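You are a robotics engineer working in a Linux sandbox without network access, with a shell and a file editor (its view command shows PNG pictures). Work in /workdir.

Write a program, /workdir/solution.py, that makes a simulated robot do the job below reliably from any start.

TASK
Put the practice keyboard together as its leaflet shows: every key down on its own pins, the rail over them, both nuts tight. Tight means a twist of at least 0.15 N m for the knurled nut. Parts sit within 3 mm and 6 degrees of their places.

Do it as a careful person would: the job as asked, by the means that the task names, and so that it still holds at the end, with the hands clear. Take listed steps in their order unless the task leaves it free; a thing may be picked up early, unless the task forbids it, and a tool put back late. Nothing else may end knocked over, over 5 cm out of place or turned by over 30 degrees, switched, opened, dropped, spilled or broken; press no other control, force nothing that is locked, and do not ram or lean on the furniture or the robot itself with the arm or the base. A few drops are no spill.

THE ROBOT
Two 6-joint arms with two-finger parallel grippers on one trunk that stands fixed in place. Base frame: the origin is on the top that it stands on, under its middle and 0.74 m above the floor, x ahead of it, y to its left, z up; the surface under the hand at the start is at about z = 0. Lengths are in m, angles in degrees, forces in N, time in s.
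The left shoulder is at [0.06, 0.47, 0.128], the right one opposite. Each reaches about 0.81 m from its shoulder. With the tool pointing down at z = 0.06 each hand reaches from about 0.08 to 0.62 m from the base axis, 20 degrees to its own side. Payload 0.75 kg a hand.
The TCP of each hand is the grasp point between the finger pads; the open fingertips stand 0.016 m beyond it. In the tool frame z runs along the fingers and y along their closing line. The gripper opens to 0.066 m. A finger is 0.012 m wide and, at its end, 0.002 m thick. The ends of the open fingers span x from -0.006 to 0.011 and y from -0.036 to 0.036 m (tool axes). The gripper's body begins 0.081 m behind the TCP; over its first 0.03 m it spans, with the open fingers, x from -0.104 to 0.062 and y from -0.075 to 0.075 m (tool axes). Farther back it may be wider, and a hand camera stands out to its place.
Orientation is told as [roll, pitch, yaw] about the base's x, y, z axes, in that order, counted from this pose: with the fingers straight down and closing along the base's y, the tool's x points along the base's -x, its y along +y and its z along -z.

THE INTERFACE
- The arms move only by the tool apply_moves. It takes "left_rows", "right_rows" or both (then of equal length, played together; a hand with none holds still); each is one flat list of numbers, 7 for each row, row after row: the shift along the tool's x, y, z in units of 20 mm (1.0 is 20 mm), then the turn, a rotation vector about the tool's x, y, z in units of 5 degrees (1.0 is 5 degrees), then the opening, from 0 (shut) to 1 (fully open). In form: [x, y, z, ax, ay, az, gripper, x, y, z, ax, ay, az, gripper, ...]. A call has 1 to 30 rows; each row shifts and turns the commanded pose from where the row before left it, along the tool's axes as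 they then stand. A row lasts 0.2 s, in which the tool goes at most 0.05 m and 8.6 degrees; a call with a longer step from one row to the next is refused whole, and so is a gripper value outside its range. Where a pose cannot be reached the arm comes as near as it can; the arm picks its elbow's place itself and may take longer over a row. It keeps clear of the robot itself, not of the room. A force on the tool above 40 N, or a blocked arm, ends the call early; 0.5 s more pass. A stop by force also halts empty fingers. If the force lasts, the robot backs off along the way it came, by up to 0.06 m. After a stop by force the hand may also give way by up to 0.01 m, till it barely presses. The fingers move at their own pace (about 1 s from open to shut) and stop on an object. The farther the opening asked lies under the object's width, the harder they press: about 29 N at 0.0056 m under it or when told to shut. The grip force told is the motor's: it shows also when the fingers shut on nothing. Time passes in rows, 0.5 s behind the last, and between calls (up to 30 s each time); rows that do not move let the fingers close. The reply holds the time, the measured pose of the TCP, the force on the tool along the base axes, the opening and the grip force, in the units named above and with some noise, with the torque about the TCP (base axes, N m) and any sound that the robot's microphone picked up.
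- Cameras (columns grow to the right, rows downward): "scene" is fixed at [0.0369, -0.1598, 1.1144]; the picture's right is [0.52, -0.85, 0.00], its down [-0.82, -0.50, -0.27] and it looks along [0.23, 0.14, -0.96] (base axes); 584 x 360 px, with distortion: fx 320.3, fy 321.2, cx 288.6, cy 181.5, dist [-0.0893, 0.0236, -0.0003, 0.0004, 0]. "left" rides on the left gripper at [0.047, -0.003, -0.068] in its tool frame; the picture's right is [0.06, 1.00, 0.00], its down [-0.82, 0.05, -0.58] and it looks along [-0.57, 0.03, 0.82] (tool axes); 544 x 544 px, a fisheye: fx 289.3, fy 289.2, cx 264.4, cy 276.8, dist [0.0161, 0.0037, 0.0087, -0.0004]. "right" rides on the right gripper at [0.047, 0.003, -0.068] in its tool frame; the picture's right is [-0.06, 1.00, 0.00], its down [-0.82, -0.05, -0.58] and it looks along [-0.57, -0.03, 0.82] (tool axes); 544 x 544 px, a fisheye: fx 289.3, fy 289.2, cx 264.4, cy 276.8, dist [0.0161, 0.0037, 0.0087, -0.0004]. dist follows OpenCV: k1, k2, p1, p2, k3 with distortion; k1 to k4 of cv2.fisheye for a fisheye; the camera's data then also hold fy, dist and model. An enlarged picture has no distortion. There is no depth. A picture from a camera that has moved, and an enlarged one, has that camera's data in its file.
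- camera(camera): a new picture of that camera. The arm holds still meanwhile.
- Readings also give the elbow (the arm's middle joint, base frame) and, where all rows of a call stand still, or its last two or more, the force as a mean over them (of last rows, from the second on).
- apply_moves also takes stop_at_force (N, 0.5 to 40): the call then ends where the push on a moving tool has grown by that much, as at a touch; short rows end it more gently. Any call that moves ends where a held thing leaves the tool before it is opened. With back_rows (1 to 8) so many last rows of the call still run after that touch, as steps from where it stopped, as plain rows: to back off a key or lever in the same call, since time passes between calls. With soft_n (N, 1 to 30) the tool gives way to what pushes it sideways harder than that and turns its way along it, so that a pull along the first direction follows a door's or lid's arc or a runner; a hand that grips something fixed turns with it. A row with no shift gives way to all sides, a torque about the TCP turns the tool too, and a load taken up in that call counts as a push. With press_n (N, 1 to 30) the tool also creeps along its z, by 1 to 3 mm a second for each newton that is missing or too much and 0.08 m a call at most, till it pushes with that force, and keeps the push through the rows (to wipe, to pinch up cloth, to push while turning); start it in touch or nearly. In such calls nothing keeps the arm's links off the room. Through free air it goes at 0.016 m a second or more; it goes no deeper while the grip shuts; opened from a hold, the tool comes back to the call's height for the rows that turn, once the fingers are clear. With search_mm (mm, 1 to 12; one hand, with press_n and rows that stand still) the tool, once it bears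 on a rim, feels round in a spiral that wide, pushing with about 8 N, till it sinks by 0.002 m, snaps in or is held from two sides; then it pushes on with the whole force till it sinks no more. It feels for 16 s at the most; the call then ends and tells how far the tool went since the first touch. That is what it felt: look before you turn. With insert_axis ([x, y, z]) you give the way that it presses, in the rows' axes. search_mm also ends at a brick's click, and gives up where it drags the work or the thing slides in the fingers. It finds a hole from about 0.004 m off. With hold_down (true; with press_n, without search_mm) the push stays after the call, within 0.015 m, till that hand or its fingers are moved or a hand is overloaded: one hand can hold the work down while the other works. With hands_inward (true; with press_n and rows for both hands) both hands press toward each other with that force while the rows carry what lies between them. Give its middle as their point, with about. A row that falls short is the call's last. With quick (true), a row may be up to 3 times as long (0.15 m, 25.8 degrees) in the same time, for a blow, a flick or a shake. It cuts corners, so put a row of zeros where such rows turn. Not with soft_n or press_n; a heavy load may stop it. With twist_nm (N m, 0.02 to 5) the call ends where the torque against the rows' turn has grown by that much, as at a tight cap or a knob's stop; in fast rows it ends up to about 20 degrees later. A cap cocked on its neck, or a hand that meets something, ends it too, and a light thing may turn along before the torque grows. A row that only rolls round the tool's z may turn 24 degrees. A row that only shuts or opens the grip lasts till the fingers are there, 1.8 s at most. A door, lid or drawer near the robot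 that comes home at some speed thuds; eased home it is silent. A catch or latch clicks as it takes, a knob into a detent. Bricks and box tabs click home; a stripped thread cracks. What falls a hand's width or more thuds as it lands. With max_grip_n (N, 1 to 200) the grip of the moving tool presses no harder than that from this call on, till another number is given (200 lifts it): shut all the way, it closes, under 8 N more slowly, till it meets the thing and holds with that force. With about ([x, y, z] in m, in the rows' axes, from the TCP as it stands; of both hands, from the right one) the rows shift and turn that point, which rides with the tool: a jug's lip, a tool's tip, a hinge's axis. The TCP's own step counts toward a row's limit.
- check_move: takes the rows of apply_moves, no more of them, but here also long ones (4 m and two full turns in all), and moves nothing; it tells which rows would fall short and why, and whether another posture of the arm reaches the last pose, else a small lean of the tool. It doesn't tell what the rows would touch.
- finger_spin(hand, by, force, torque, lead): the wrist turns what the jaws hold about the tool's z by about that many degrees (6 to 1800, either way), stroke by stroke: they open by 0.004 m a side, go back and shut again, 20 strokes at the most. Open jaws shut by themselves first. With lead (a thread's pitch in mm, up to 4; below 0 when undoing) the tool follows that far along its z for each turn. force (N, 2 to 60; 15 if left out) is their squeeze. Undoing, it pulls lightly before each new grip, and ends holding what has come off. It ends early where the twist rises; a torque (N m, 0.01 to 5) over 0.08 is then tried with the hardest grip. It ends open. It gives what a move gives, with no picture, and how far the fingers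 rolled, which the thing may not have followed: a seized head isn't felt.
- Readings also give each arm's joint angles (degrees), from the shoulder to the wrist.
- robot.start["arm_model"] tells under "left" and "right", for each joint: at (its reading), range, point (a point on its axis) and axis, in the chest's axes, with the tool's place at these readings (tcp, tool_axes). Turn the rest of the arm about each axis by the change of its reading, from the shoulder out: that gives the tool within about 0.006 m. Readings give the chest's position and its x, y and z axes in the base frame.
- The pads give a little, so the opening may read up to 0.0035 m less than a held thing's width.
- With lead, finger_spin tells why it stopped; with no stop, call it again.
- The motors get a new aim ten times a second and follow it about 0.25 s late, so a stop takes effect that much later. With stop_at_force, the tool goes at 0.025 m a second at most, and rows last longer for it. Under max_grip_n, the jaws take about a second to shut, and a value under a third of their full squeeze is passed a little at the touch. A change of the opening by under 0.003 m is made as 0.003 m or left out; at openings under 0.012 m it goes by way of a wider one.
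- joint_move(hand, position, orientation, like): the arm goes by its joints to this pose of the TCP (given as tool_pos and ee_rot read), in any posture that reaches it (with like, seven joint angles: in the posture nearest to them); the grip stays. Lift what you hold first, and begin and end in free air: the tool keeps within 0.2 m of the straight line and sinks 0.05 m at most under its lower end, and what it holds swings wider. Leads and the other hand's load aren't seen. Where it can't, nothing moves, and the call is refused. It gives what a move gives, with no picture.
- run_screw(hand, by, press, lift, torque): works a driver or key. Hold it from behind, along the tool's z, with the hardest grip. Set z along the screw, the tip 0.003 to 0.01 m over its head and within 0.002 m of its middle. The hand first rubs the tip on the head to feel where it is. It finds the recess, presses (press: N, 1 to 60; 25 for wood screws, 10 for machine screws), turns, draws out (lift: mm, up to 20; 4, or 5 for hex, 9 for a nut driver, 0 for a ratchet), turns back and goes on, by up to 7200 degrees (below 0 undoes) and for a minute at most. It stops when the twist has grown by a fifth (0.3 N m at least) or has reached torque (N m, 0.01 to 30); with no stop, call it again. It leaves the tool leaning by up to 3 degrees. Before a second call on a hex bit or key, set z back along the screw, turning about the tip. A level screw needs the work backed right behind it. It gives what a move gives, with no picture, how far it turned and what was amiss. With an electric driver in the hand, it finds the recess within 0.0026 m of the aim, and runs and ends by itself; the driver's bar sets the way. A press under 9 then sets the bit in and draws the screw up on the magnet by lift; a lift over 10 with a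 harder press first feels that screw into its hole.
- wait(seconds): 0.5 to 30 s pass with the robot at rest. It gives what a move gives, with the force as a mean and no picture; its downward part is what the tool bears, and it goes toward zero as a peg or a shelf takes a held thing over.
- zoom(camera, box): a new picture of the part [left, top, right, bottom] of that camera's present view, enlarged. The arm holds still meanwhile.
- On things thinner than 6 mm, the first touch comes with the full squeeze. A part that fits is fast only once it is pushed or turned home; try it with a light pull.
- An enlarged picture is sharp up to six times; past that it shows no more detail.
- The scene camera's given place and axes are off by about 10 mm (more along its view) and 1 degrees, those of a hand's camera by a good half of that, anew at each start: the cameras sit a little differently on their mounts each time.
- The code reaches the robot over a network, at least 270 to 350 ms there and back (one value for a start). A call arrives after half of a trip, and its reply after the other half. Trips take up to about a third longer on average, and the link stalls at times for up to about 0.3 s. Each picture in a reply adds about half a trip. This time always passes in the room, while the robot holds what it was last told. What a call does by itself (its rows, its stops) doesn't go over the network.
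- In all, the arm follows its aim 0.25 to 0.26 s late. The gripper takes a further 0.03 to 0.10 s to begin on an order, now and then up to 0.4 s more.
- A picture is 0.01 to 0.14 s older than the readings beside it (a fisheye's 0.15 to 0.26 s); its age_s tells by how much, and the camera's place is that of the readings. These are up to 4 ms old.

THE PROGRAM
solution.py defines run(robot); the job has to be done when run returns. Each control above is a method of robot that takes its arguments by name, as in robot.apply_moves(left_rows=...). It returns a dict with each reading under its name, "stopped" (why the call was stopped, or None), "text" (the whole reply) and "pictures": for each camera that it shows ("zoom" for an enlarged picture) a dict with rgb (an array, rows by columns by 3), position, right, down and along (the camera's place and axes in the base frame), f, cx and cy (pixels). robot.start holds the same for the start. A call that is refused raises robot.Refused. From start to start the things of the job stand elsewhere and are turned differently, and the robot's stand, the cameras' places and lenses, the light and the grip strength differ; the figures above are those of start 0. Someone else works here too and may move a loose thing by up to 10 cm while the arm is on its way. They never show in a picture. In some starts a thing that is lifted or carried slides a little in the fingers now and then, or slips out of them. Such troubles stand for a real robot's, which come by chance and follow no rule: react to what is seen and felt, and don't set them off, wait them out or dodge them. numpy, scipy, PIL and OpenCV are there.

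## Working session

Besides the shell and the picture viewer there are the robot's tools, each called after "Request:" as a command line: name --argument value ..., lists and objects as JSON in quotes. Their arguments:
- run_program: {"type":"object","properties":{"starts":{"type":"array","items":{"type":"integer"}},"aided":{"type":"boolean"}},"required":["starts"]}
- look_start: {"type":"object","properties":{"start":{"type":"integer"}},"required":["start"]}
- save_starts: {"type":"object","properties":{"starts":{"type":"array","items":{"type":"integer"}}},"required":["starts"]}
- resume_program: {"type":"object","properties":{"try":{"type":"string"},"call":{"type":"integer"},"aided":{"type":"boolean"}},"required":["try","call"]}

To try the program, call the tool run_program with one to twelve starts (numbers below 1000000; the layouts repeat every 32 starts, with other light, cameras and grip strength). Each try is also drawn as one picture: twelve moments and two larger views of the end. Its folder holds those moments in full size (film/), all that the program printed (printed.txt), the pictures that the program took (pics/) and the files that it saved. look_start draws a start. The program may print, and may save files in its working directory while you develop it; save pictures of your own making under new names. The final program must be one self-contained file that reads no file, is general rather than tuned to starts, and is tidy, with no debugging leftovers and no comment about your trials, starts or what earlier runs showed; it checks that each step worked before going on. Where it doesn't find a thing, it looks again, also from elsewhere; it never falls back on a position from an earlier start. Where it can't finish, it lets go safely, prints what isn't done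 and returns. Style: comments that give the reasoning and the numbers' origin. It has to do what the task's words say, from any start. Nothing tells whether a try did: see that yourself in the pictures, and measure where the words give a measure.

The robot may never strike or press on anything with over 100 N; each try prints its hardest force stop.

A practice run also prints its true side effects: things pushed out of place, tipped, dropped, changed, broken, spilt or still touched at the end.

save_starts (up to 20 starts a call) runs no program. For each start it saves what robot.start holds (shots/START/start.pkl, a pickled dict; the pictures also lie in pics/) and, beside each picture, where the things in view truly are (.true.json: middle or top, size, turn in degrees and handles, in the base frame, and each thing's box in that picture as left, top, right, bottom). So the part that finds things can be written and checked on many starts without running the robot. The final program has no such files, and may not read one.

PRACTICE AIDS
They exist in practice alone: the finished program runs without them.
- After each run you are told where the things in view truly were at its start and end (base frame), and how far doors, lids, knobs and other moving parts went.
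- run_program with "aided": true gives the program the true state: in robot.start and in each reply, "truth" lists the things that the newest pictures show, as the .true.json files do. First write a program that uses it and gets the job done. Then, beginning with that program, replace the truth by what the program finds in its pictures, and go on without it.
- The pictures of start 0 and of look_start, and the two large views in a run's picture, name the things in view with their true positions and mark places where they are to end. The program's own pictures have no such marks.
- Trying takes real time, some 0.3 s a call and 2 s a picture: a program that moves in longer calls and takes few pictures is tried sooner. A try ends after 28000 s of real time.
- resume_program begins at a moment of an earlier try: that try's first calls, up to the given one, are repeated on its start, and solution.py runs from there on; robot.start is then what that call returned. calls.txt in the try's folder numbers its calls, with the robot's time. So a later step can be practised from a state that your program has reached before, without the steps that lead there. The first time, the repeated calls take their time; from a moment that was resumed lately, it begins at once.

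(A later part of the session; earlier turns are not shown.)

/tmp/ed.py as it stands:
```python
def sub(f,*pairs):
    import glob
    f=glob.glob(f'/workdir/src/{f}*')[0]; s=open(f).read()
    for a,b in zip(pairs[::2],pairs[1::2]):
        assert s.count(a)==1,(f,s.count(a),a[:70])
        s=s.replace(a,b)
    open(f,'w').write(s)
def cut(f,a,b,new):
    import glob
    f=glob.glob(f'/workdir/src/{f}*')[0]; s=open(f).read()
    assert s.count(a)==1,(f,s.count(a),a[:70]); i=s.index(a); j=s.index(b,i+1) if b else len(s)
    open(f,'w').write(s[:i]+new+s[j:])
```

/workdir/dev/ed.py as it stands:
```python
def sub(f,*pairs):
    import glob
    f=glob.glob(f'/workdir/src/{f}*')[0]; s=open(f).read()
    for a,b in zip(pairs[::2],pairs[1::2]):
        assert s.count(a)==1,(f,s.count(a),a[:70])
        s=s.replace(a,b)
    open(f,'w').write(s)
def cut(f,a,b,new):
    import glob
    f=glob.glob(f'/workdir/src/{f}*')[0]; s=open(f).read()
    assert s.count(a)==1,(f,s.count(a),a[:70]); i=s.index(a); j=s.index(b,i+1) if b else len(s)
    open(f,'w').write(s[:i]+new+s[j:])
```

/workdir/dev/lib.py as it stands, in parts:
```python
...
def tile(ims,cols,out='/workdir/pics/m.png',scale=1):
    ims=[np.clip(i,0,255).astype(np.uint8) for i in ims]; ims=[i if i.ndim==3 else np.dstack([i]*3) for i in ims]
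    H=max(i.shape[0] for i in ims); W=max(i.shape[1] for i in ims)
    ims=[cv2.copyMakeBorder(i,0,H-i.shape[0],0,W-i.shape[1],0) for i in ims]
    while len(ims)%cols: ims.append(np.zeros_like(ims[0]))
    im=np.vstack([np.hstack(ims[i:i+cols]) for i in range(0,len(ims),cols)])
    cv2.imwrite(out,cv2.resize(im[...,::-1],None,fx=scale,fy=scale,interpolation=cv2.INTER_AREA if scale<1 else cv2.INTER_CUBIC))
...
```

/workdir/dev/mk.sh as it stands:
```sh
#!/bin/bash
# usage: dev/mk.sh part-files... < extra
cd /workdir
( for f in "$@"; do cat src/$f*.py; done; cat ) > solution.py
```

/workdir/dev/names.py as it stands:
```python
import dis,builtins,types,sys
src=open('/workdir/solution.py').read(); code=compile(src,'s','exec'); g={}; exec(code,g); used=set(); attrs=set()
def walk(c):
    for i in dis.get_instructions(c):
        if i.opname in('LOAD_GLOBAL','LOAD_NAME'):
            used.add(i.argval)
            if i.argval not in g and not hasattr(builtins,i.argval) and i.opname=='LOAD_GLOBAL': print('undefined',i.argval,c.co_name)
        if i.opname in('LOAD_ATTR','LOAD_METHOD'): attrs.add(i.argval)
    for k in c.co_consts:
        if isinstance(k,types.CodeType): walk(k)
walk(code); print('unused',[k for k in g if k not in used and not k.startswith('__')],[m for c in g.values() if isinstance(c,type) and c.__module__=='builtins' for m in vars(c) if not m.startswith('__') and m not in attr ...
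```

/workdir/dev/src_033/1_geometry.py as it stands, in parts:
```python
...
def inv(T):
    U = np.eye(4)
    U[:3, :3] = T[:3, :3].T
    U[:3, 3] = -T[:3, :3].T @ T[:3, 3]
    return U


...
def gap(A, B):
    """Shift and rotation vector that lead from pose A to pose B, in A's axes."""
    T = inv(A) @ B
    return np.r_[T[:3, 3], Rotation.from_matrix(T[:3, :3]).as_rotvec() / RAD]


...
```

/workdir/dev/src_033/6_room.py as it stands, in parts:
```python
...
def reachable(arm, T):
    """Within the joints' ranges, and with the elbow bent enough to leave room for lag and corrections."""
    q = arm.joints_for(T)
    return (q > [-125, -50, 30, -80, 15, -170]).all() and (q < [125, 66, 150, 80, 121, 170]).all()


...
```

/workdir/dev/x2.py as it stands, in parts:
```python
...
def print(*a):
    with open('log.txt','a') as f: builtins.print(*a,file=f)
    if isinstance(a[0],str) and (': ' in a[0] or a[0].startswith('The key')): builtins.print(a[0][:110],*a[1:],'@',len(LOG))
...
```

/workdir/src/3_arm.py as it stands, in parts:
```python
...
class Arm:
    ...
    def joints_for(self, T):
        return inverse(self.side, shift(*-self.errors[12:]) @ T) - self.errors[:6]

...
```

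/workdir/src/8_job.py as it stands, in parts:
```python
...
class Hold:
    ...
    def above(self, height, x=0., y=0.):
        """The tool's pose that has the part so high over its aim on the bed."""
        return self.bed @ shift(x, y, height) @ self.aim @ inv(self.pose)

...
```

View /workdir/runs/033_start291/film.png

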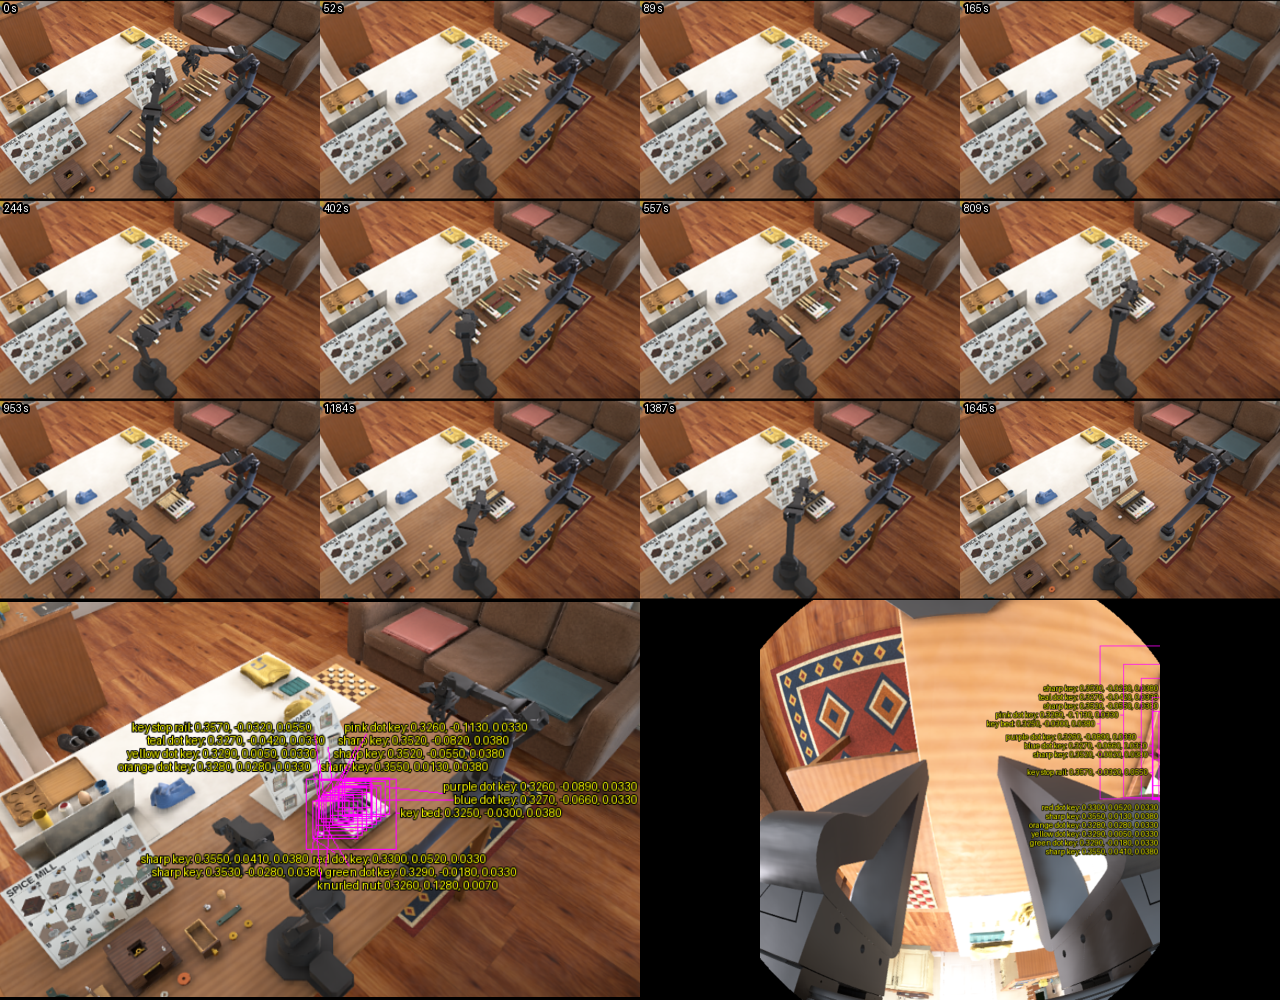

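```bash
cd /workdir; ls runs/033_start291; ls runs/033_start291/pics | wc -l; ls runs/033_start291/pics | tail -5; tail -150 runs/033_start291/calls.txt | cut -c1-150; cat dev/show.py; cat dev/resume.py; cat dev/x2.py
```

```text
calls.txt
film
film.png
pics
printed.txt
solution.py
410
813_left.png
816_left.json
816_left.png
820_left.json
820_left.png
615 1314.3 s apply_moves
616 1314.6 s camera
617 1317.1 s apply_moves
618 1318.3 s apply_moves
619 1320.5 s apply_moves
620 1321.6 s joint_move
621 1328.5 s apply_moves
622 1330.9 s apply_moves
623 1331.2 s camera
624 1332.4 s joint_move
625 1336.4 s apply_moves
626 1336.7 s camera
627 1337.9 s joint_move
628 1344.8 s apply_moves
629 1346.0 s apply_moves
630 1346.3 s camera
631 1349.9 s joint_move
632 1356.8 s apply_moves
633 1359.0 s apply_moves
634 1359.3 s camera
635 1361.5 s apply_moves
636 1361.8 s camera
637 1364.0 s apply_moves
638 1366.1 s apply_moves
639 1368.1 s apply_moves
640 1370.2 s apply_moves
641 1371.4 s apply_moves
642 1373.7 s apply_moves
643 1374.0 s camera
644 1375.2 s joint_move
645 1378.8 s apply_moves
646 1379.1 s camera
647 1380.7 s apply_moves
648 1382.4 s apply_moves
649 1382.7 s camera
650 1386.9 s joint_move
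651 1390.8 s apply_moves
652 1391.1 s camera
653 1393.5 s apply_moves
654 1394.7 s apply_moves
655 1397.0 s apply_moves
656 1398.0 s joint_move
657 1400.7 s apply_moves
658 1401.0 s camera
659 1402.1 s joint_move
660 1409.1 s apply_moves
661 1411.1 s apply_moves
662 1411.4 s camera
663 1412.6 s joint_move
664 1419.5 s apply_moves
665 1426.3 s apply_moves
666 1427.3 s apply_moves
667 1427.7 s camera
668 1430.8 s joint_move
669 1434.6 s apply_moves
670 1434.9 s camera
671 1437.1 s apply_moves
672 1437.5 s camera
673 1439.8 s apply_moves
674 1441.8 s apply_moves
675 1443.8 s apply_moves
676 1445.0 s apply_moves
677 1447.0 s apply_moves
678 1447.4 s camera
679 1448.7 s joint_move
680 1451.5 s apply_moves
681 1451.9 s camera
682 1453.5 s apply_moves
683 1455.1 s apply_moves
684 1455.4 s camera
685 1459.6 s joint_move
686 1462.9 s apply_moves
687 1463.2 s camera
688 1465.7 s apply_moves
689 1466.9 s apply_moves
690 1469.1 s apply_moves
691 1470.2 s joint_move
692 1477.2 s apply_moves
693 1484.0 s apply_moves
694 1486.3 s apply_moves
695 1486.6 s camera
696 1487.8 s joint_move
697 1493.3 s apply_moves
698 1493.6 s camera
699 1494.8 s joint_move
700 1501.7 s apply_moves
701 1508.6 s apply_moves
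702 1512.0 s apply_moves
703 1512.3 s camera
704 1515.7 s joint_move
705 1520.9 s apply_moves
706 1521.3 s camera
707 1523.5 s apply_moves
708 1523.8 s camera
709 1526.0 s apply_moves
710 1528.1 s apply_moves
711 1530.1 s apply_moves
712 1532.2 s apply_moves
713 1533.4 s apply_moves
714 1535.6 s apply_moves
715 1535.9 s camera
716 1537.2 s joint_move
717 1540.9 s apply_moves
718 1541.2 s camera
719 1542.8 s apply_moves
720 1544.4 s apply_moves
721 1544.7 s camera
722 1549.0 s joint_move
723 1552.9 s apply_moves
724 1553.2 s camera
725 1555.7 s apply_moves
726 1557.8 s apply_moves
727 1560.0 s apply_moves
728 1561.2 s joint_move
729 1568.0 s apply_moves
730 1570.5 s apply_moves
731 1570.9 s camera
732 1572.0 s joint_move
733 1577.1 s apply_moves
734 1577.4 s camera
735 1578.6 s joint_move
736 1585.5 s apply_moves
737 1589.8 s apply_moves
738 1590.1 s camera
739 1593.6 s joint_move
740 1598.9 s apply_moves
741 1599.2 s camera
742 1601.4 s apply_moves
743 1601.7 s camera
744 1603.9 s apply_moves
745 1606.0 s apply_moves
746 1608.0 s apply_moves
747 1609.2 s apply_moves
748 1611.2 s apply_moves
749 1611.6 s camera
750 1612.9 s joint_move
751 1616.6 s apply_moves
752 1616.9 s camera
753 1618.5 s apply_moves
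754 1620.1 s apply_moves
755 1620.5 s camera
756 1624.8 s joint_move
757 1628.7 s apply_moves
758 1629.0 s camera
759 1631.6 s apply_moves
760 1632.9 s apply_moves
761 1635.1 s apply_moves
762 1636.2 s joint_move
763 1643.1 s apply_moves
764 1644.5 s apply_moves
import sys; sys.path.insert(0,'dev')
from lib import *
load(1,2,3,4,5,6,7)
run=glob.glob(f'runs/{sys.argv[1]}')[0]; cols=int(sys.argv[2]); sc=float(sys.argv[3])
A,V=views(globals(),run,final=False); ims=[]
for n in map(int,sys.argv[4:]):
    v=V[n]; im=cv2.resize(v.rgb,None,fx=sc,fy=sc,interpolation=cv2.INTER_CUBIC).clip(0,255).astype(np.uint8)
    F=[(BED if k=='bed' else SHAPES[k],T) for k,T in v.log['fits']]
    for i,(sh,T) in enumerate(F):
        e=find_edges(v,sh,T,[f for f in F if f[0] is not sh],1.2)
        if e is None: continue
        P,u,nn,s,off,score=e; w=(score*np.exp(-0.5*(off/np.hypot(0.24*s,0.6)[:,None])**2)).sum(1)
        for p,k in zip(u,w): cv2.circle(im,tuple(map(int,(p+0.5)*sc)),1,(0,255,255) if k>0.3 else (255,0,255),-1)
    cv2.putText(im,f'{n} {v.tag} {v.arm.side}',(3,16),0,0.6,(255,255,0),2); ims.append(im)
tile(ims,cols)
# python3 dev/resume.py RUN STEP  -> dev/xr.py (state at the start of that step), prints the call
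import sys,pickle,glob,re,base64,numpy as np
run=glob.glob(f'/workdir/runs/{sys.argv[1]}')[0]; k=int(sys.argv[2])
S=[s for s in pickle.load(open(run+'/states.pkl','rb')) if sum(p[2] is not None for p in s['parts'])==k][0]
calls=[(int(m[1]),float(m[2])) for l in open(run+'/calls.txt') if (m:=re.match(r'\s*(\d+)\D+([\d.]+)',l))]
L=open(run+'/calls.txt').read().split('\n')
n=max(c for c,t in calls if t<=S['t']+0.06); print(run,'step',k,'t',S['t'],'call',n)
L=lambda a: None if a is None else np.round(a,5).tolist()
st=dict(bed=L(S['bed']),feet=np.round(S['feet'],1).tolist(),parts=[(a,L(b),L(c)) for a,b,c in S['parts']],arms=[tuple(map(L,a)) for a in S['arms']])
open('/workdir/dev/xr.py','w').write(f'''
STATE={st!r}; STEPS0=STEPS; STEPS_DONE={k}
_ainit=Arm.__init__
def ainit(self,robot,side):
    r=robot.wait(seconds=0.5); r['pictures']={{s:dict(position=[0,0,0]) for s in SIGN}}; robot.start.update(r); _ainit(self,robot,side)
Arm.__init__=ainit
def prepare(self):
    A=lambda a: None if a is None else np.array(a)
    self.bed,self.feet=A(STATE['bed']),A(STATE['feet']).reshape(-1,2)
    for p,(_,b,c) in zip(self.parts,STATE['parts']): p.pose,p.seat=A(b),A(c)
    for arm,a in zip(self.arms,STATE['arms']): arm.errors,arm.lag,_=map(A,a); arm.opening=max(arm.width,20); arm.anchor()
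Job.prepare=prepare
_inst=Job.install; COUNT=[0]
def install2(self,kind,seats):
    COUNT[0]+=1
    if COUNT[0]>STEPS_DONE: _inst(self,kind,seats)
Job.install=install2
''')


import pickle,builtins,traceback,time
np.set_printoptions(precision=2,suppress=True,linewidth=200)
LOG=[]; TRUTH=[]; TAG=['']
def _look(self):
    r=self.robot.camera(camera=self.side); p=r['pictures'][self.side]; v=View(p,self,self.q)
    LOG.append(dict(tag=TAG[0],side=self.side,q=v.q,pic={k:x for k,x in p.items() if k!='rgb'},width=self.width,errors=self.errors.copy(),fits=[],truth=r.get('truth'),t=self.reply.get('t'),jpg=cv2.imencode('.jpg',np.ascontiguousarray(p['rgb'])[...,::-1],[cv2.IMWRITE_JPEG_QUALITY,95,cv2.IMWRITE_JPEG_SAMPLING_FACTOR,cv2.IMWRITE_JPEG_SAMPLING_FACTOR_444])[1]))
    v.n=len(LOG)-1; v.log=LOG[-1]; TRUTH.append(r.get('truth') or []); return v
Arm.look=_look
def print(*a):
    with open('log.txt','a') as f: builtins.print(*a,file=f)
    if isinstance(a[0],str) and (': ' in a[0] or a[0].startswith('The key')): builtins.print(a[0][:110],*a[1:],'@',len(LOG))
def gs(g):
    R=Rotation.from_matrix((turn('y',g.lie)@g.pose@turn('y',180))[:3,:3]).as_euler('ZYX',degrees=True); return '%d/%d/%d/%d'%(g.y,*R.round())
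def named(truth,part): return [k for k in truth or [] if k['name'].split()[0]==part.kind or part.kind in('rail','nut') and part.kind in k['name']]
def tr(arm,part):
    K=named(arm.reply.get('truth'),part) or named(TRUTH[-1] if TRUTH else [],part)
    if not K: return ''
    k=min(K,key=lambda k:np.linalg.norm(1000*np.array(k['centre'])-arm.tool[:3,3])); return (k['centre'],k['tilt'],k['yaw'])
def err(part):
    c=moved(part.pose,part.shape.bounds.mean(0)); K=[k for t in TRUTH[-20:] for k in named(t,part)] or [k for t in TRUTH for k in named(t,part)]
    return 'err %.0f'%min((np.linalg.norm(1000*np.array(k['centre'])-c) for k in K),default=-1)
_install=Job.install
def install(self,kind,seats):
    TAG[0]=kind; self.save(); return _install(self,kind,seats)
Job.install=install
def save(self):
    STATES.append(dict(n=len(LOG),t=max(a.reply['t'] for a in self.arms),bed=self.bed,feet=self.feet,parts=[(p.kind,p.pose,p.seat) for p in self.parts],arms=[(a.errors,a.lag.copy(),np.zeros(3)) for a in self.arms]))
Job.save=save; STATES=[]
_recover=Job.recover
def recover(self): self.save(); return _recover(self)
Job.recover=recover
CALLS=[]
_play=Arm.play
def play(self,commands,**o):
    c0=self.command.copy(); ok=False
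    try: _play(self,commands,**o); ok=True
    finally:
        r=self.reply; CALLS.append((self.side,len(LOG),r['t'],np.array([c0,*commands],np.float32),self.q.copy(),self.lag.copy(),r[self.side+'_force'],r[self.side+'_ft_torque'],self.width,self.opening))
        if not ok and 'torque grew' not in r['text']: print('    TEXT',r['text'][:400].replace('\n',' | '),self.q-commands[-1])
Arm.play=play
_run=run
def run(robot):
    try: _run(robot)
    except SystemError: pass
    except Exception: builtins.print(traceback.format_exc()[-260:])
    finally: pickle.dump(LOG[:150],open('log.pkl','wb')); pickle.dump(LOG[150:],open('log2.pkl','wb')); pickle.dump(CALLS,open('calls.pkl','wb')); pickle.dump(STATES,open('states.pkl','wb')); builtins.print('cpu %.0f'%time.process_time())
```

```bash
cd /workdir; ls runs/033_start291/pics | grep png | tail -75 | tr '\n' ' '; echo; grep -n camera runs/033_start291/calls.txt | tail -75 | awk '{printf "%s:%s ", $1,$2}'; cat runs/033_start291/pics/820_left.json; cat dev/lib.py | head -60
```

```text
515_right.png 518_right.png 521_right.png 525_right.png 530_left.png 532_left.png 536_left.png 539_left.png 542_left.png 549_left.png 553_left.png 560_right.png 562_right.png 571_right.png 575_right.png 584_left.png 586_left.png 591_left.png 595_left.png 598_left.png 601_left.png 607_left.png 611_left.png 617_left.png 620_left.png 622_left.png 628_left.png 631_left.png 634_left.png 637_left.png 645_left.png 648_left.png 652_left.png 655_left.png 657_left.png 664_left.png 667_left.png 670_left.png 673_left.png 681_left.png 684_left.png 688_left.png 692_left.png 694_left.png 701_left.png 704_left.png 707_left.png 711_left.png 717_left.png 721_left.png 726_left.png 729_left.png 731_left.png 737_left.png 740_left.png 743_left.png 747_left.png 755_left.png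 758_left.png 763_left.png 766_left.png 768_left.png 775_left.png 779_left.png 782_left.png 785_left.png 792_left.png 795_left.png 799_left.png 802_left.png 804_left.png 810_left.png 813_left.png 816_left.png 820_left.png 
464:464:952.9 466:466:956.3 469:469:961.6 473:473:968.2 478:478:982.4 480:480:985.6 484:484:991.6 487:487:1000.1 489:489:1003.5 496:496:1016.9 500:500:1023.3 506:506:1071.3 508:508:1073.8 517:517:1090.1 521:521:1099.5 529:529:1121.9 531:531:1124.4 536:536:1132.6 540:540:1142.5 543:543:1146.1 546:546:1154.5 552:552:1164.9 556:556:1175.9 561:561:1194.2 564:564:1202.1 566:566:1204.6 572:572:1214.8 575:575:1219.3 578:578:1222.9 581:581:1230.7 588:588:1251.2 591:591:1257.2 595:595:1271.5 598:598:1282.3 600:600:1284.9 607:607:1297.3 610:610:1302.5 613:613:1306.0 616:616:1314.6 623:623:1331.2 626:626:1336.7 630:630:1346.3 634:634:1359.3 636:636:1361.8 643:643:1374.0 646:646:1379.1 649:649:1382.7 652:652:1391.1 658:658:1401.0 662:662:1411.4 667:667:1427.7 670:670:1434.9 672:672:1437.5 678:678:1447.4 681:681:1451.9 684:684:1455.4 687:687:1463.2 695:695:1486.6 698:698:1493.6 703:703:1512.3 706:706:1521.3 708:708:1523.8 715:715:1535.9 718:718:1541.2 721:721:1544.7 724:724:1553.2 731:731:1570.9 734:734:1577.4 738:738:1590.1 741:741:1599.2 743:743:1601.7 749:749:1611.6 752:752:1616.9 755:755:1620.5 758:758:1629.0 {"position": [0.3168, 0.0816, 0.1142], "right": [-0.9852, 0.1713, -0.0009], "down": [0.1413, 0.8158, 0.5608], "along": [0.0969, 0.5524, -0.828], "f": 289.3, "cx": 264.4, "cy": 276.8, "fy": 289.2, "dist": [0.0161, 0.0037, 0.0087, -0.0004], "model": "fisheye", "age_s": 0.187}import glob,pickle,numpy as np,cv2,sys,json,time
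def load(*parts):
    g=sys._getframe(1).f_globals
    for p in parts:
        f=glob.glob(f'/workdir/src/{p}*.py')[0]; exec(compile(open(f).read(),f,'exec'),g)
np.set_printoptions(precision=2,suppress=True,linewidth=200)
def tile(ims,cols,out='/workdir/pics/m.png',scale=1):
    ims=[np.clip(i,0,255).astype(np.uint8) for i in ims]; ims=[i if i.ndim==3 else np.dstack([i]*3) for i in ims]
    H=max(i.shape[0] for i in ims); W=max(i.shape[1] for i in ims)
    ims=[cv2.copyMakeBorder(i,0,H-i.shape[0],0,W-i.shape[1],0) for i in ims]
    while len(ims)%cols: ims.append(np.zeros_like(ims[0]))
    im=np.vstack([np.hstack(ims[i:i+cols]) for i in range(0,len(ims),cols)])
    cv2.imwrite(out,cv2.resize(im[...,::-1],None,fx=scale,fy=scale,interpolation=cv2.INTER_AREA if scale<1 else cv2.INTER_CUBIC))
class Fake:
    def __init__(s,n): s.start=pickle.load(open(f'/workdir/shots/{n%32}/start.pkl','rb'))
def overlay(g,view,shape,T,others=(),scale=1.5,reach=1.2):
    im=cv2.resize(view.rgb,None,fx=scale,fy=scale,interpolation=cv2.INTER_CUBIC).clip(0,255).astype(np.uint8)
    e=g['find_edges'](view,shape,T,list(others),reach)
    if e is None: return im
    P,u,n,sc,off,score=e; w=(score*np.exp(-0.5*(off/np.hypot(0.24*sc,0.6)[:,None])**2)).sum(1)
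    for p,k in zip(u,w): cv2.circle(im,tuple(map(int,(p+0.5)*scale)),1,(0,255,255) if k>0.3 else (255,0,255),-1)
    return im
def views(g,path,final=True):
    st=int(path.split('start')[1].split('/')[0]); log=sum((pickle.load(open(f,'rb')) for f in sorted(glob.glob(path+'/log*.pkl'))),[]); out=[]
    A={s:g['Arm'](Fake(st),s) for s in ('left','right')}
    log=[l for l in log if 'pic' in l]
    files=[f for f in sorted(glob.glob(path+'/pics/*.png'),key=lambda f:int(f.split('/')[-1].split('_')[0])) if '/000_' not in f and 'scene' not in f]
    for l,f in zip(log,files):
        if 'rgb' not in l['pic']: l['pic']['rgb']=cv2.imread(f)[...,::-1]
    for l in log:
        if 'rgb' not in l['pic']: l['pic']['rgb']=cv2.imdecode(l['jpg'],1)[...,::-1]
    for s,a in A.items():
        L=[l for l in log if l['side']==s]
        if L: a.errors=L[-1]['errors']
    for l in log:
        a=A[l['side']]; e=a.errors if final else l['errors']
        a.width=l['width']; v=g['View'](l['pic'],a,l['q']); v.pose,v.tool=a.true_camera(l['q'],e),a.true_tool(l['q'],e); v.tag=l['tag']; v.n=len(out); v.log=l; out.append(v)
    return A,out
def refine(g,make,p0,step,cases,spread=(2,3,3,2,1,1),rounds=3):
    """joint fit of shape parameters and poses; cases = [[view,T,others]]"""
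    p=np.array(p0,float); fit,fe,moved,nudge=g['fit'],g['find_edges'],g['moved'],g['nudge']
    for r in range(rounds):
        sh=make(p); Hs=np.diag(1/np.square(np.array(step,float)*6)); b=np.zeros(len(p)); Q=[]
        alt=[make(p+d) for d in np.eye(len(p))*1e-3]
        for c in cases:
            v,T,oth=c; T,q,_=fit(v,sh,T,spread,oth,(3,1.5,1.2)); c[1]=T; Q.append(q)
            e=fe(v,sh,T,oth,2.5 if r==0 else 1.5)
            if e is None: continue
            P,u,n,sc,off,score=e
            idx=[np.flatnonzero((sh.points==x).all(1))[0] for x in P]
            ac=lambda U,X:((v.project(moved(U,X))-u)*n).sum(1)
            J=np.stack([ac(T@nudge(d),P)/0.02 for d in 0.02*np.eye(6)],1)
            K=np.stack([ac(T,a.points[idx])/1e-3 if len(a.points)==len(sh.points) else 0*sc for a in alt],1)
            sg=np.hypot((1.5 if r==0 else 0.7 if r<rounds-1 else 0.4)*sc,0.6); vote=score*np.exp(-0.5*(off/sg[:,None])**2); f=vote.sum(1); w=f/(f+.15)/np.hypot(0.25*sc,0.6)**2/6; m=(vote*off).sum(1)/(f+1e-9)
            A=J.T@(J*w[:,None])+np.diag(1/np.square(np.array(spread,float))); B=J.T@(K*w[:,None])
            Hs+=K.T@(K*w[:,None])-B.T@np.linalg.solve(A,B); b+=K.T@(w*m)-B.T@np.linalg.solve(A,J.T@(w*m))
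        p+=np.linalg.solve(Hs,b); print('q %.2f'%np.mean(Q),p)
    print('sd',np.sqrt(np.diag(np.linalg.inv(Hs)))); return p
def true_pose(g,k):
    n=k['name'].split()[0]; c=np.array(k['centre'])*1000; T=g['flat'](c[0],c[1],k['yaw'])
```

```bash
cd /workdir; cat > dev/raw.py <<'E'
import sys; sys.path.insert(0,'dev')
from lib import *
run=glob.glob(f'runs/{sys.argv[1]}')[0]; cols=int(sys.argv[2]); sc=float(sys.argv[3]); ims=[]
for n in sys.argv[4:]:
    f=glob.glob(f'{run}/pics/{int(n):03d}_*.png')[0]; im=cv2.imread(f)[...,::-1].copy()
    cv2.putText(im,n,(150,30),0,0.9,(255,255,0),2); ims.append(im)
tile(ims,cols,scale=sc)
E
python3 dev/raw.py 033_start291 4 0.7 562 571 575 586 591 595 598 601 628 631 634 637
```

```text
(no output)
```

View /workdir/pics/m.png

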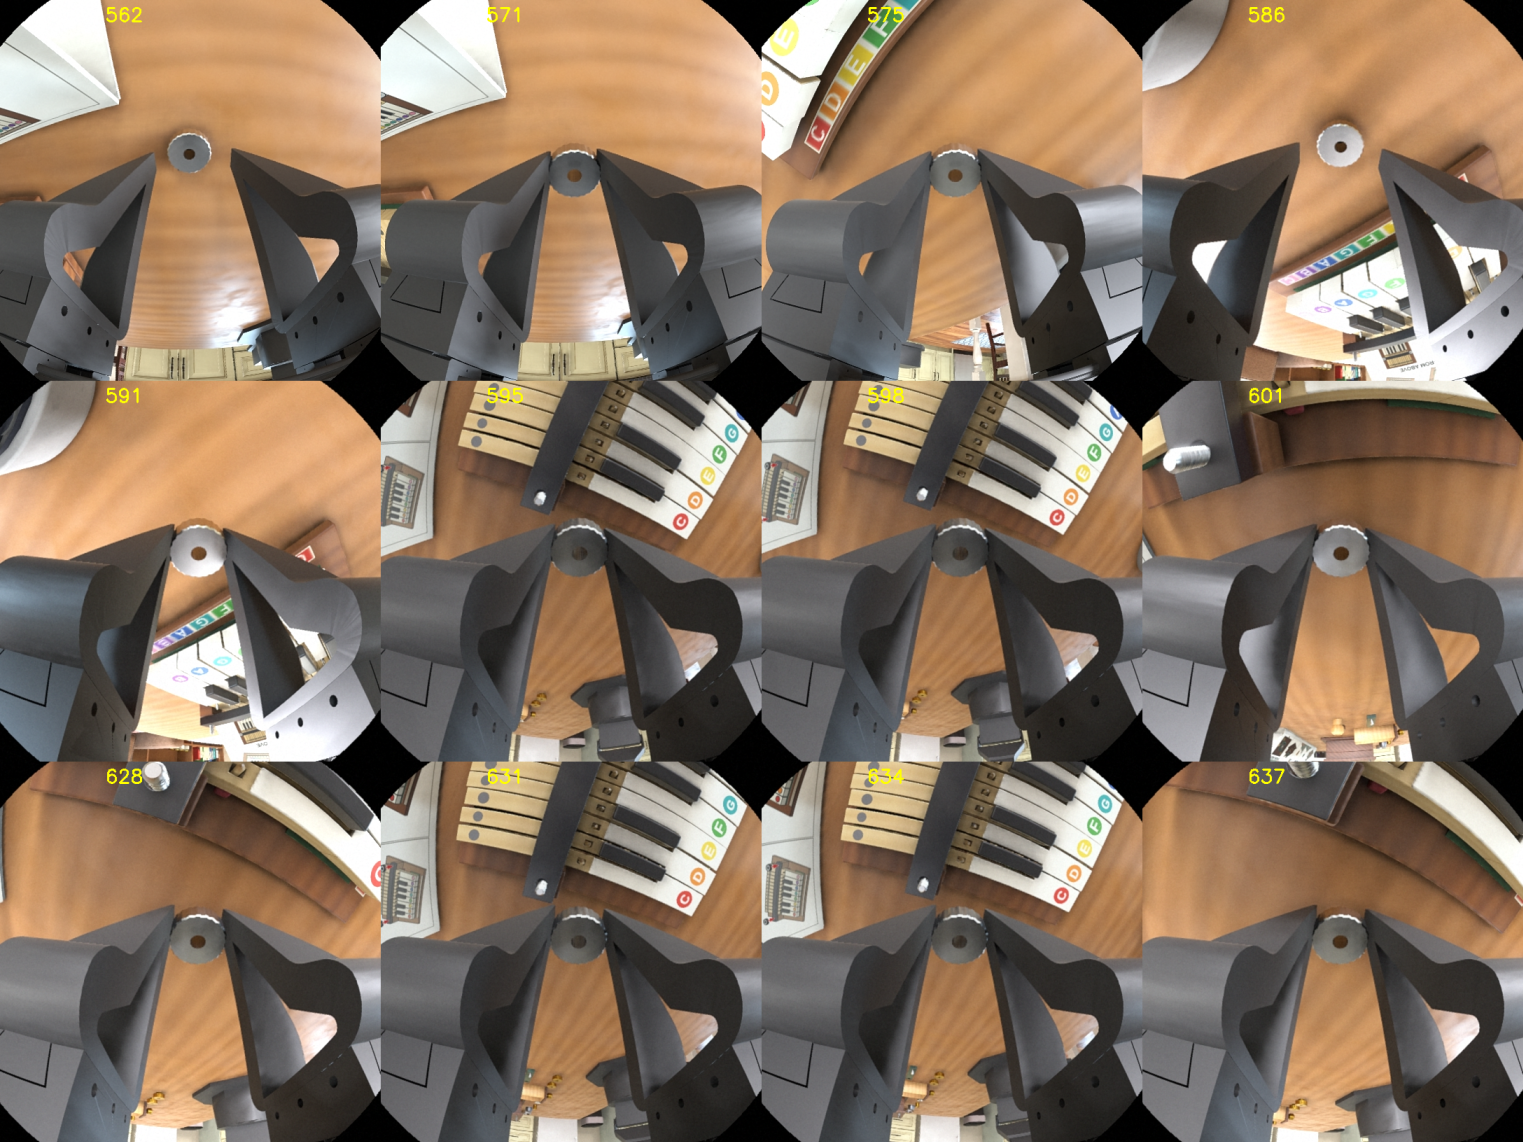

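```bash
cd /workdir; grep -n "DBG" src/8_job.py | cut -c1-220; grep -n "turned too far" -B3 -A3 src/8_job.py
```

```text
91:        print('cal', len(sightings), np.std([gap(self.bed, v.renewed().pose @ seen) for v, seen, H in sightings], 0), self.bed[:2, 3], yaw_of(self.bed))  # DBG
107:                print('  found', kind, T[:3, 3], round(yaw_of(T)), roll_of(T), 'tilt %.0f' % np.degrees(np.arccos(T[2, 2].clip(-1, 1))), err(part))  # DBG
190:                print('  review', part.kind, '%.2f' % quality, gap(part.pose, T))  # DBG
199:                print('  in slot', '%.2f' % quality, gap(seat, T))  # DBG
213:        print('  sight', view.n, '%.2f' % quality, gap(part.pose, T), '%.2f' % dot_likeness([view], part.kind, T) if part.kind in NOTES else '')  # DBG
214:        view.log['fits'].append((part.kind, T))  # DBG
246:        print('  bed', view.n, ['%.2f' % q for _, q in fits], gap(self.bed, T))  # DBG
247:        view.log['fits'].append(('bed', T))  # DBG
272:        print('  down %.1f %.1f %.1f' % (x, y, z))  # DBG
276:        print('  width %.1f' % arm.width, grasp.width)  # DBG
335:        print('  held', view.n, *('%.2f' % quality, len(fits), gap(view.tool @ self.pose, T)) if fits else ['unmoved'])  # DBG
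336:        view.log['fits'].append((part.kind, part.pose))  # DBG
390:            print('  taker', view.n, '%.2f' % quality, gap(part.pose, T))  # DBG
391:            view.log['fits'].append((part.kind, T))  # DBG
438:                print('  settled', self.place(), tr(arm, part))  # DBG
450:            print('  off', off, arm.reply[arm.side + '_force'], tr(arm, part))  # DBG
455:            print('  RETRY', binds)  # DBG
481:            print('   rub', circles, self.place(), self.arm.reply[self.arm.side + '_force'])  # DBG
496:            print('   peck', n, aim, self.place(), arm.reply[arm.side + '_force'][2])  # DBG
499:                print('  pushed', n, self.place(), round(yaw_of(inv(self.bed) @ arm.tool)), arm.side)  # DBG
520:        print('  PROD', side, (inv(seat) @ arm.tool - inv(seat) @ beside(0))[:3, 3], arm.reply[arm.side + '_force'])  # DBG
584:        print(part.kind, arm.side, gs(grasp), 'goal' if lay_by is None else (lay_by[:2, 3], round(yaw_of(lay_by))), 't', arm.reply['t'])  # DBG
619:        view.log['fits'].append((part.kind, T))  # DBG
620:        print('  SEATED', view.n, '%.2f' % quality, gap(bed @ seat, T), tr(arm, part))  # DBG
638:        print('FREE', chosen.kind, arm.side, grasp.lie, gs(grasp), grasp.opening - grasp.width, meeting is not None)  # DBG
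690:        print('tighten', arm.side, len(turns), turns[0][2, 2], 't', arm.reply['t'])  # DBG
707:            print('   grip %.1f' % arm.width, gap(over(turns[0]), arm.tool)[:3], tr(arm, part))  # DBG
721:            print('   stroke', arm.reply['t'], 'q6 %.0f' % arm.q[5], arm.reply['stopped'], arm.reply[arm.side + '_ft_torque'], gap(over(np.eye(4)), shift(*moved(arm.tool, [0, 0, TIP])))[:3], tr(arm, part), proofs)  #
753:        print('   twist', np.array(readings))  # DBG
430-        self.bed, binds = table.sight_bed(self.look()), False
431-        for attempt in range(6):
432-            if not reachable(arm, above(0)) or abs(gap(self.grasp.pose, inv(self.pose))[4]) > (5 if nut else 15):
433:                raise Trouble('it has turned too far in the fingers')
434-            if not binds:
435-                arm.go(above(entry + 7), 15, arm.line(arm.q, raised(above(0))) * (attempt == 0))
436-                self.bed = table.sight_bed(self.look(), self.bed)
```

```bash
cd /workdir; python3 - <<'E'
import sys; sys.path.insert(0,'dev')
from ed import *
sub(8,"""        for attempt in range(6):
            if not reachable(arm, above(0)) or""","""        for attempt in range(6):
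            print('  reach', reachable(arm, above(0)), arm.joints_for(above(0)), gap(self.grasp.pose, inv(self.pose)))  # DBG
            if not reachable(arm, above(0)) or""")
E
cat dev/x2.py | dev/mk.sh 1 2 3 4 5 6 7 8; python3 dev/names.py
```

```text
unused [] []
```

Request:
run_program --starts '[291]' --aided true

```text
start 291: the program ran to its end; ended at 1878 s after 858 calls; force stops 0; side effects: none; picture: runs/034_start291/film.png
truly, at the start (base frame, m): key bed middle [0.325, -0.03, 0.038], turned -91.0 degrees; red dot key middle [0.303, -0.285, 0.009], turned -86.0 degrees; sharp key middle [0.345, 0.192, 0.014], turned -90.0 degrees; orange dot key middle [0.313, 0.428, 0.009], turned -79.0 degrees; sharp key middle [0.345, -0.242, 0.014], turned -90.0 degrees; yellow dot key middle [0.286, 0.287, 0.009], turned -90.0 degrees; green dot key middle [0.335, -0.44, 0.009], turned -85.0 degrees; sharp key middle [0.36, -0.489, 0.014], turned -91.0 degrees; teal dot key middle [0.341, 0.15, 0.009], turned -94.0 degrees; sharp key middle [0.311, 0.346, 0.014], turned -84.0 degrees; blue dot key middle [0.328, -0.189, 0.009], turned -88.0 degrees; sharp key middle [0.378, -0.34, 0.014], turned 86.0 degrees; purple dot key middle [0.308, -0.383, 0.009], turned -93.0 degrees; pink dot key middle [0.321, 0.231, 0.009], turned -92.0 degrees; key stop rail middle [0.502, 0.352, 0.006], turned -80.0 degrees; knurled nut middle [0.59, -0.284, 0.007], turned 59.0 degrees
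truly, at the end (base frame, m): key bed middle [0.324, -0.031, 0.038], turned -91.0 degrees; red dot key middle [0.329, 0.052, 0.033], turned -92.0 degrees; sharp key middle [0.354, 0.013, 0.038], turned -91.0 degrees; orange dot key middle [0.328, 0.028, 0.033], turned -91.0 degrees; sharp key middle [0.351, -0.055, 0.038], turned -92.0 degrees; yellow dot key middle [0.327, 0.005, 0.033], turned -92.0 degrees; green dot key middle [0.327, -0.019, 0.033], turned -91.0 degrees; sharp key middle [0.351, -0.082, 0.038], turned -91.0 degrees; teal dot key middle [0.327, -0.042, 0.033], turned -92.0 degrees; sharp key middle [0.354, 0.041, 0.038], turned -92.0 degrees; blue dot key middle [0.327, -0.066, 0.033], turned -91.0 degrees; sharp key middle [0.353, -0.027, 0.038], turned -91.0 degrees; purple dot key middle [0.326, -0.089, 0.033], turned -91.0 degrees; pink dot key middle [0.325, -0.113, 0.033], turned -91.0 degrees; key stop rail middle [0.355, -0.032, 0.055], turned 89.0 degrees; knurled nut middle [0.353, -0.139, 0.068], turned -98.0 degrees
rail: it has turned too far in the fingers @ 137
nut: it has turned too far in the fingers @ 157
The keyboard is together and both nuts are tight. @ 198
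cpu 191
```

```bash
cd /workdir; grep -n "^rail" runs/034_start291/log.txt | head; awk '/^rail/{f=1} f' runs/034_start291/log.txt | grep -v -E "stroke|grip|twist|peck" | head -130 | cut -c1-200
```

```text
308:rail left 0/90/-20/0 goal t 814.2
328:rail: it has turned too far in the fingers
335:rail right 0/90/0/0 goal t 949.7
rail left 0/90/-20/0 goal t 814.2
   anchor left [ 0.39 -0.47 -0.39 -0.05  0.07  0.49]
  sight 131 0.88 [-0.49  0.35 -0.89  0.01 -0.02 -0.06] 
  sight 132 0.89 [ 0.35 -0.04  0.3  -0.14  0.02  0.03] 
  down -0.3 -0.7 0.3
  width 20.9 22
  held 133 0.52 3 [-0.29  0.05  0.47  0.22  0.02  0.06]
  held 134 0.44 7 [ 0.11 -0.02  0.25 -0.08  0.01 -0.06]
  bed 134 ['0.64'] [-0.14 -0.23  0.14 -0.22 -0.05 -0.27]
  reach True [-55.02  36.91  67.75 -14.22  58.99  43.31] [ 0.48 -0.17  0.41  0.04  0.14 -0.01]
  held 135 0.40 7 [ 0.04 -0.   -0.02  0.01  0.   -0.12]
  bed 135 ['0.60'] [ 0.3   0.07  0.33 -0.15 -0.1   0.08]
  settled [-0.83  0.29 30.37] ([0.356, -0.03, 0.086], 0, -91.0)
   rub 0 [ 1.06  0.23 13.16] [1.0, -1.6, 2.0]
   rub 0 [1.25 0.46 7.14] [1.0, 0.4, 2.2]
  held 136 0.53 7 [ -1.05  -5.99  -0.13 -30.1   -0.21  -0.5 ]
  bed 136 ['0.59'] [-0.17  0.08  0.18 -0.17 -0.11 -0.11]
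  off [ -1.37  -4.64   7.19 -30.35  -0.38  -0.29] [1.0, 0.4, 2.2] ([0.356, -0.031, 0.063], 0, -91.0)
  RETRY False
  reach True [-48.7   29.06  94.76 -67.65  32.74  94.82] [  4.44  -1.29   1.38  -0.34 -29.95  -0.52]
rail: it has turned too far in the fingers
  held 137 1.00 7 [  0.27  -4.37   0.04 -22.6   -0.18   0.  ]
  bed 137 ['0.52'] [ 0.31  0.02 -0.23 -0.2  -0.22  0.11]
   anchor left [-0.01 -0.19 -0.22  0.08  0.5  -0.03]
  held 138 0.00 7 [0. 0. 0. 0. 0. 0.]
  bed 139 ['0.54'] [-0.99  0.46  0.52 -0.15  0.11 -0.03]
  review rail 0.86 [-0.07 -0.27 -0.25 -0.14 -0.03 -0.13]
rail right 0/90/0/0 goal t 949.7
   anchor right [ 0.04 -0.47 -0.37 -0.01  0.24  0.04]
  sight 142 0.98 [0.06 0.72 0.61 0.04 0.04 0.17] 
  sight 143 0.97 [ 0.14 -0.1   0.21  0.05  0.   -0.08] 
  down -0.5 -0.8 -0.7
  width 20.9 22
  held 144 1.00 1 [0.   0.16 1.3  0.82 0.02 0.16]
  held 145 0.93 1 [-0.   -0.03  0.52 -0.27  0.   -0.02]
  bed 145 ['0.61'] [ 0.94 -0.26 -0.23 -0.81  0.16  0.16]
  reach True [ 55.42  39.5   60.77   1.42  80.97 -32.13] [0.41 0.01 2.51 0.02 0.55 0.14]
  held 146 0.99 1 [ 0.02 -0.01  0.12 -0.05 -0.    0.01]
  bed 146 ['0.54'] [ 0.12 -0.15  0.04 -0.81  0.21  0.08]
  settled [ 0.19 -0.55 32.39] ([0.355, -0.032, 0.088], 1, 89.0)
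   rub 0 [ 0.72 -0.51 14.8 ] [-0.1, 0.8, 2.6]
   rub 0 [ 0.81 -0.66  9.  ] [-0.1, 1.7, 1.3]
   rub 0 [ 0.77 -0.41  2.91] [0.5, 0.6, 1.7]
  held 147 0.85 3 [ 0.08  0.03 -0.27  0.24  0.   -0.04]
  bed 147 ['0.54'] [ 0.1   0.16 -0.01 -0.83  0.2  -0.05]
  off [-0.51 -0.62  2.7   0.25  0.03  0.02] [0.5, 0.6, 1.7] ([0.355, -0.032, 0.058], 1, 89.0)
  bed 148 ['0.57'] [-0.03 -0.13 -0.09 -0.66  0.13 -0.05]
  SEATED 148 0.74 [-0.39  0.   -0.66 -0.07 -0.03 -0.07] ([0.355, -0.032, 0.055], 0, 89.0)
nut right 0/180/0/0 (array([143.78,  14.75]), -46) t 1094.7
   anchor right [ 0.04 -0.75 -0.21  0.04  0.16  0.04]
  sight 149 0.96 [ 1.49 -0.21 -0.38 -0.01 -0.    0.01] 
  sight 150 0.95 [-0.04 -0.02 -1.09 -0.02 -0.11 -0.  ] 
  down 0.7 -0.7 0.3
  width 22.1 23.5
  held 151 0.75 3 [-1.29  0.08  0.12 -0.   -0.01  0.  ]
  held 152 0.82 3 [ 0.07 -0.04  0.11  0.   -0.    0.  ]
nut left 0/0/0/0 goal t 1047.6
   anchor left [ 0.17  0.17 -0.39 -0.11  0.12  0.08]
  sight 153 0.97 [-0.74 -0.35 -0.47 -0.01  0.01  0.01] 
  sight 154 0.99 [ 0.19 -0.08 -0.2  -0.01  0.01  0.  ] 
  down 0.4 -0.6 -0.3
  width 22.1 23.5
  held 155 0.94 1 [-0.26  0.09  0.58 -0.01  0.   -0.  ]
  held 156 0.65 7 [  2.63  -0.26   0.58   0.   -20.    -0.  ]
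  bed 156 ['0.58'] [-0.29 -0.52 -0.25 -0.16 -0.03 -0.39]
  reach True [ -49.42   18.33   96.76  -11.32   46.13 -148.79] [-4.51  0.16  1.93 -0.01 20.   -0.  ]
nut: it has turned too far in the fingers
  held 157 0.65 3 [-0.06 -0.07  0.29  0.   -0.    0.  ]
  bed 157 ['0.59'] [-0.06  0.04 -0.43 -0.16  0.13  0.1 ]
  held 158 0.62 3 [ 2.74  0.8  -2.13  0.01 -0.02 -0.  ]
   anchor right [ 0.07  0.14 -0.39 -0.1   0.25  0.08]
  bed 161 ['0.58'] [-0.67  0.47  0.1  -0.45  0.46  0.14]
  review nut 0.98 [-0.51 -0.39  0.91 -0.3   0.55  0.  ]
nut left 0/0/0/0 goal t 1226.3
   anchor left [ 0.19  0.19 -0.39 -0.01  0.1   0.19]
  sight 162 0.97 [-0.49  0.25 -1.44  0.31 -0.52  0.  ] 
  sight 163 0.98 [ 0.14  0.26 -0.14 -0.02  0.02  0.  ] 
  down -0.0 0.2 -0.4
  width 22.1 23.5
  held 164 0.90 1 [ 0.23  0.25  1.24  0.01 -0.01  0.  ]
  held 165 0.49 7 [-0.   -0.03 -0.25  0.    0.01 -0.  ]
  bed 165 ['0.60'] [ 0.35 -0.65 -0.34 -0.19  0.28 -0.2 ]
  reach True [ -52.78   30.13   74.84   -0.63   74.53 -158.36] [ 0.23 -0.22  1.41  0.01  0.    0.  ]
  held 166 0.66 3 [ 0.13  0.14 -0.08  0.01 -0.01  0.  ]
  bed 166 ['0.59'] [ 0.19 -0.02 -0.08 -0.32  0.22 -0.06]
  settled [ 0.03 -0.73 19.36] ([0.357, 0.077, 0.088], 0, -96.0)
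  pushed 1 [-0.42 -0.56  4.89] 19 left
  held 167 0.82 3 [ 0.35 -0.07 -0.13  0.01 -0.   -0.  ]
  bed 167 ['0.64'] [ 0.31  0.02 -0.35 -0.35  0.21  0.19]
  off [ 0.83  0.04  3.9   0.07 -1.3  45.05] [0.0, -0.7, 2.2] ([0.358, 0.077, 0.073], 0, -50.0)
  bed 168 ['0.59'] [ 0.23  0.27 -0.66 -0.18 -0.08  0.09]
  SEATED 168 0.78 [ 0.06 -0.31  5.7   0.86 -0.08 -0.09] ([0.358, 0.077, 0.073], 0, -50.0)
tighten left 46 -1.0 t 1323.7
  bed 169 ['0.55'] [-0.2  -0.18  0.21 -0.52 -0.27 -0.17]
  bed 170 ['0.62'] [ 0.18 -0.06  0.54 -0.46 -0.56 -0.08]
  bed 171 ['0.63'] [-0.3  -0.1   0.24 -0.49 -0.44 -0.02]
  bed 172 ['0.64'] [ 0.18 -0.1   0.49 -0.48 -0.42  0.09]
  bed 173 ['0.62'] [-0.11  0.09  0.61 -0.45 -0.56 -0.1 ]
  bed 174 ['0.65'] [ 0.16  0.22  0.32 -0.45 -0.42  0.08]
   anchor left [-0.02 -0.04  0.01  0.14 -0.05  1.26]
  bed 175 ['0.58'] [-0.32 -0.31 -0.38 -0.38 -0.05 -0.07]
  bed 176 ['0.60'] [ 0.24  0.2   0.39 -0.48 -0.37  0.09]
  bed 177 ['0.63'] [-0.26 -0.1  -0.04 -0.23 -0.19 -0.03]
  SEATED 177 0.55 [-1.01  0.35  1.61  0.27  0.08  0.03] ([0.358, 0.077, 0.068], 0, -106.0)
A nut is tight; it stood 0.32 and 0.32 N m.
nut right 0/-90/30/0 (array([ 454.41, -307.83]), -97) t 1266.9
   anchor right [-0.1  -0.32  0.34 -0.21 -0.12  0.21]
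  sight 178 0.94 [ 2.8  -0.5  -0.98 -0.    0.01  0.  ] 
  sight 179 0.96 [-0.11  0.24 -0.31 -0.   -0.01 -0.  ] 
  down -0.1 0.7 -0.1
  width 22.3 23.5
  held 180 0.79 3 [-0.05  0.05 -0.99 -0.   -0.    0.  ]
   anchor right [-0.03  0.03 -0.4   0.04  0.22  0.15]
  held 181 0.79 3 [ 0.07 -0.07 -1.48 -0.01 -0.   -0.  ]
nut right 0/0/0/0 goal t 1582.9
  sight 182 1.00 [-0.35  0.09 -0.4   0.01 -0.02 -0.  ] 
  sight 183 0.95 [ 0.19  0.15 -0.8  -0.01  0.08  0.  ] 
  down 0.5 -0.6 1.0
  width 22.1 23.5
  held 184 0.89 1 [ 0.04  0.1   0.6   0.01 -0.   -0.  ]
  held 185 0.63 3 [-0.07 -0.13  0.03  0.    0.    0.  ]
  bed 185 ['0.58'] [ 0.26 -0.12 -0.63 -0.51  0.15  0.26]
  reach True [  47.85   20.71   89.75    1.49   70.23 -156.93] [-0.56  0.03 -0.41  0.01  0.    0.  ]
  held 186 0.71 3 [ 0.45  0.16 -0.53 -0.   -0.03 -0.  ]
  bed 186 ['0.48'] [-0.05  0.11 -0.45 -0.45  0.11  0.15]
  settled [-0.76  0.28 19.38] ([0.353, -0.138, 0.089], 1, -86.0)
  pushed 0 [ 0.6  -0.44  4.97] 117 right
  held 187 0.73 3 [ 0.31  0.04 -0.22  0.01  0.01 -0.  ]
  bed 187 ['0.63'] [ 0.18  0.07 -0.34 -0.33  0.05  0.01]
  off [ 0.54  0.77  3.15 -0.01 -1.73 45.4 ] [0.1, 1.9, 2.1] ([0.353, -0.139, 0.073], 0, -42.0)
```

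```bash
cd /workdir; python3 dev/show.py 034_start291 3 1 133 135 136 137 155 156
```

```text
(no output)
```

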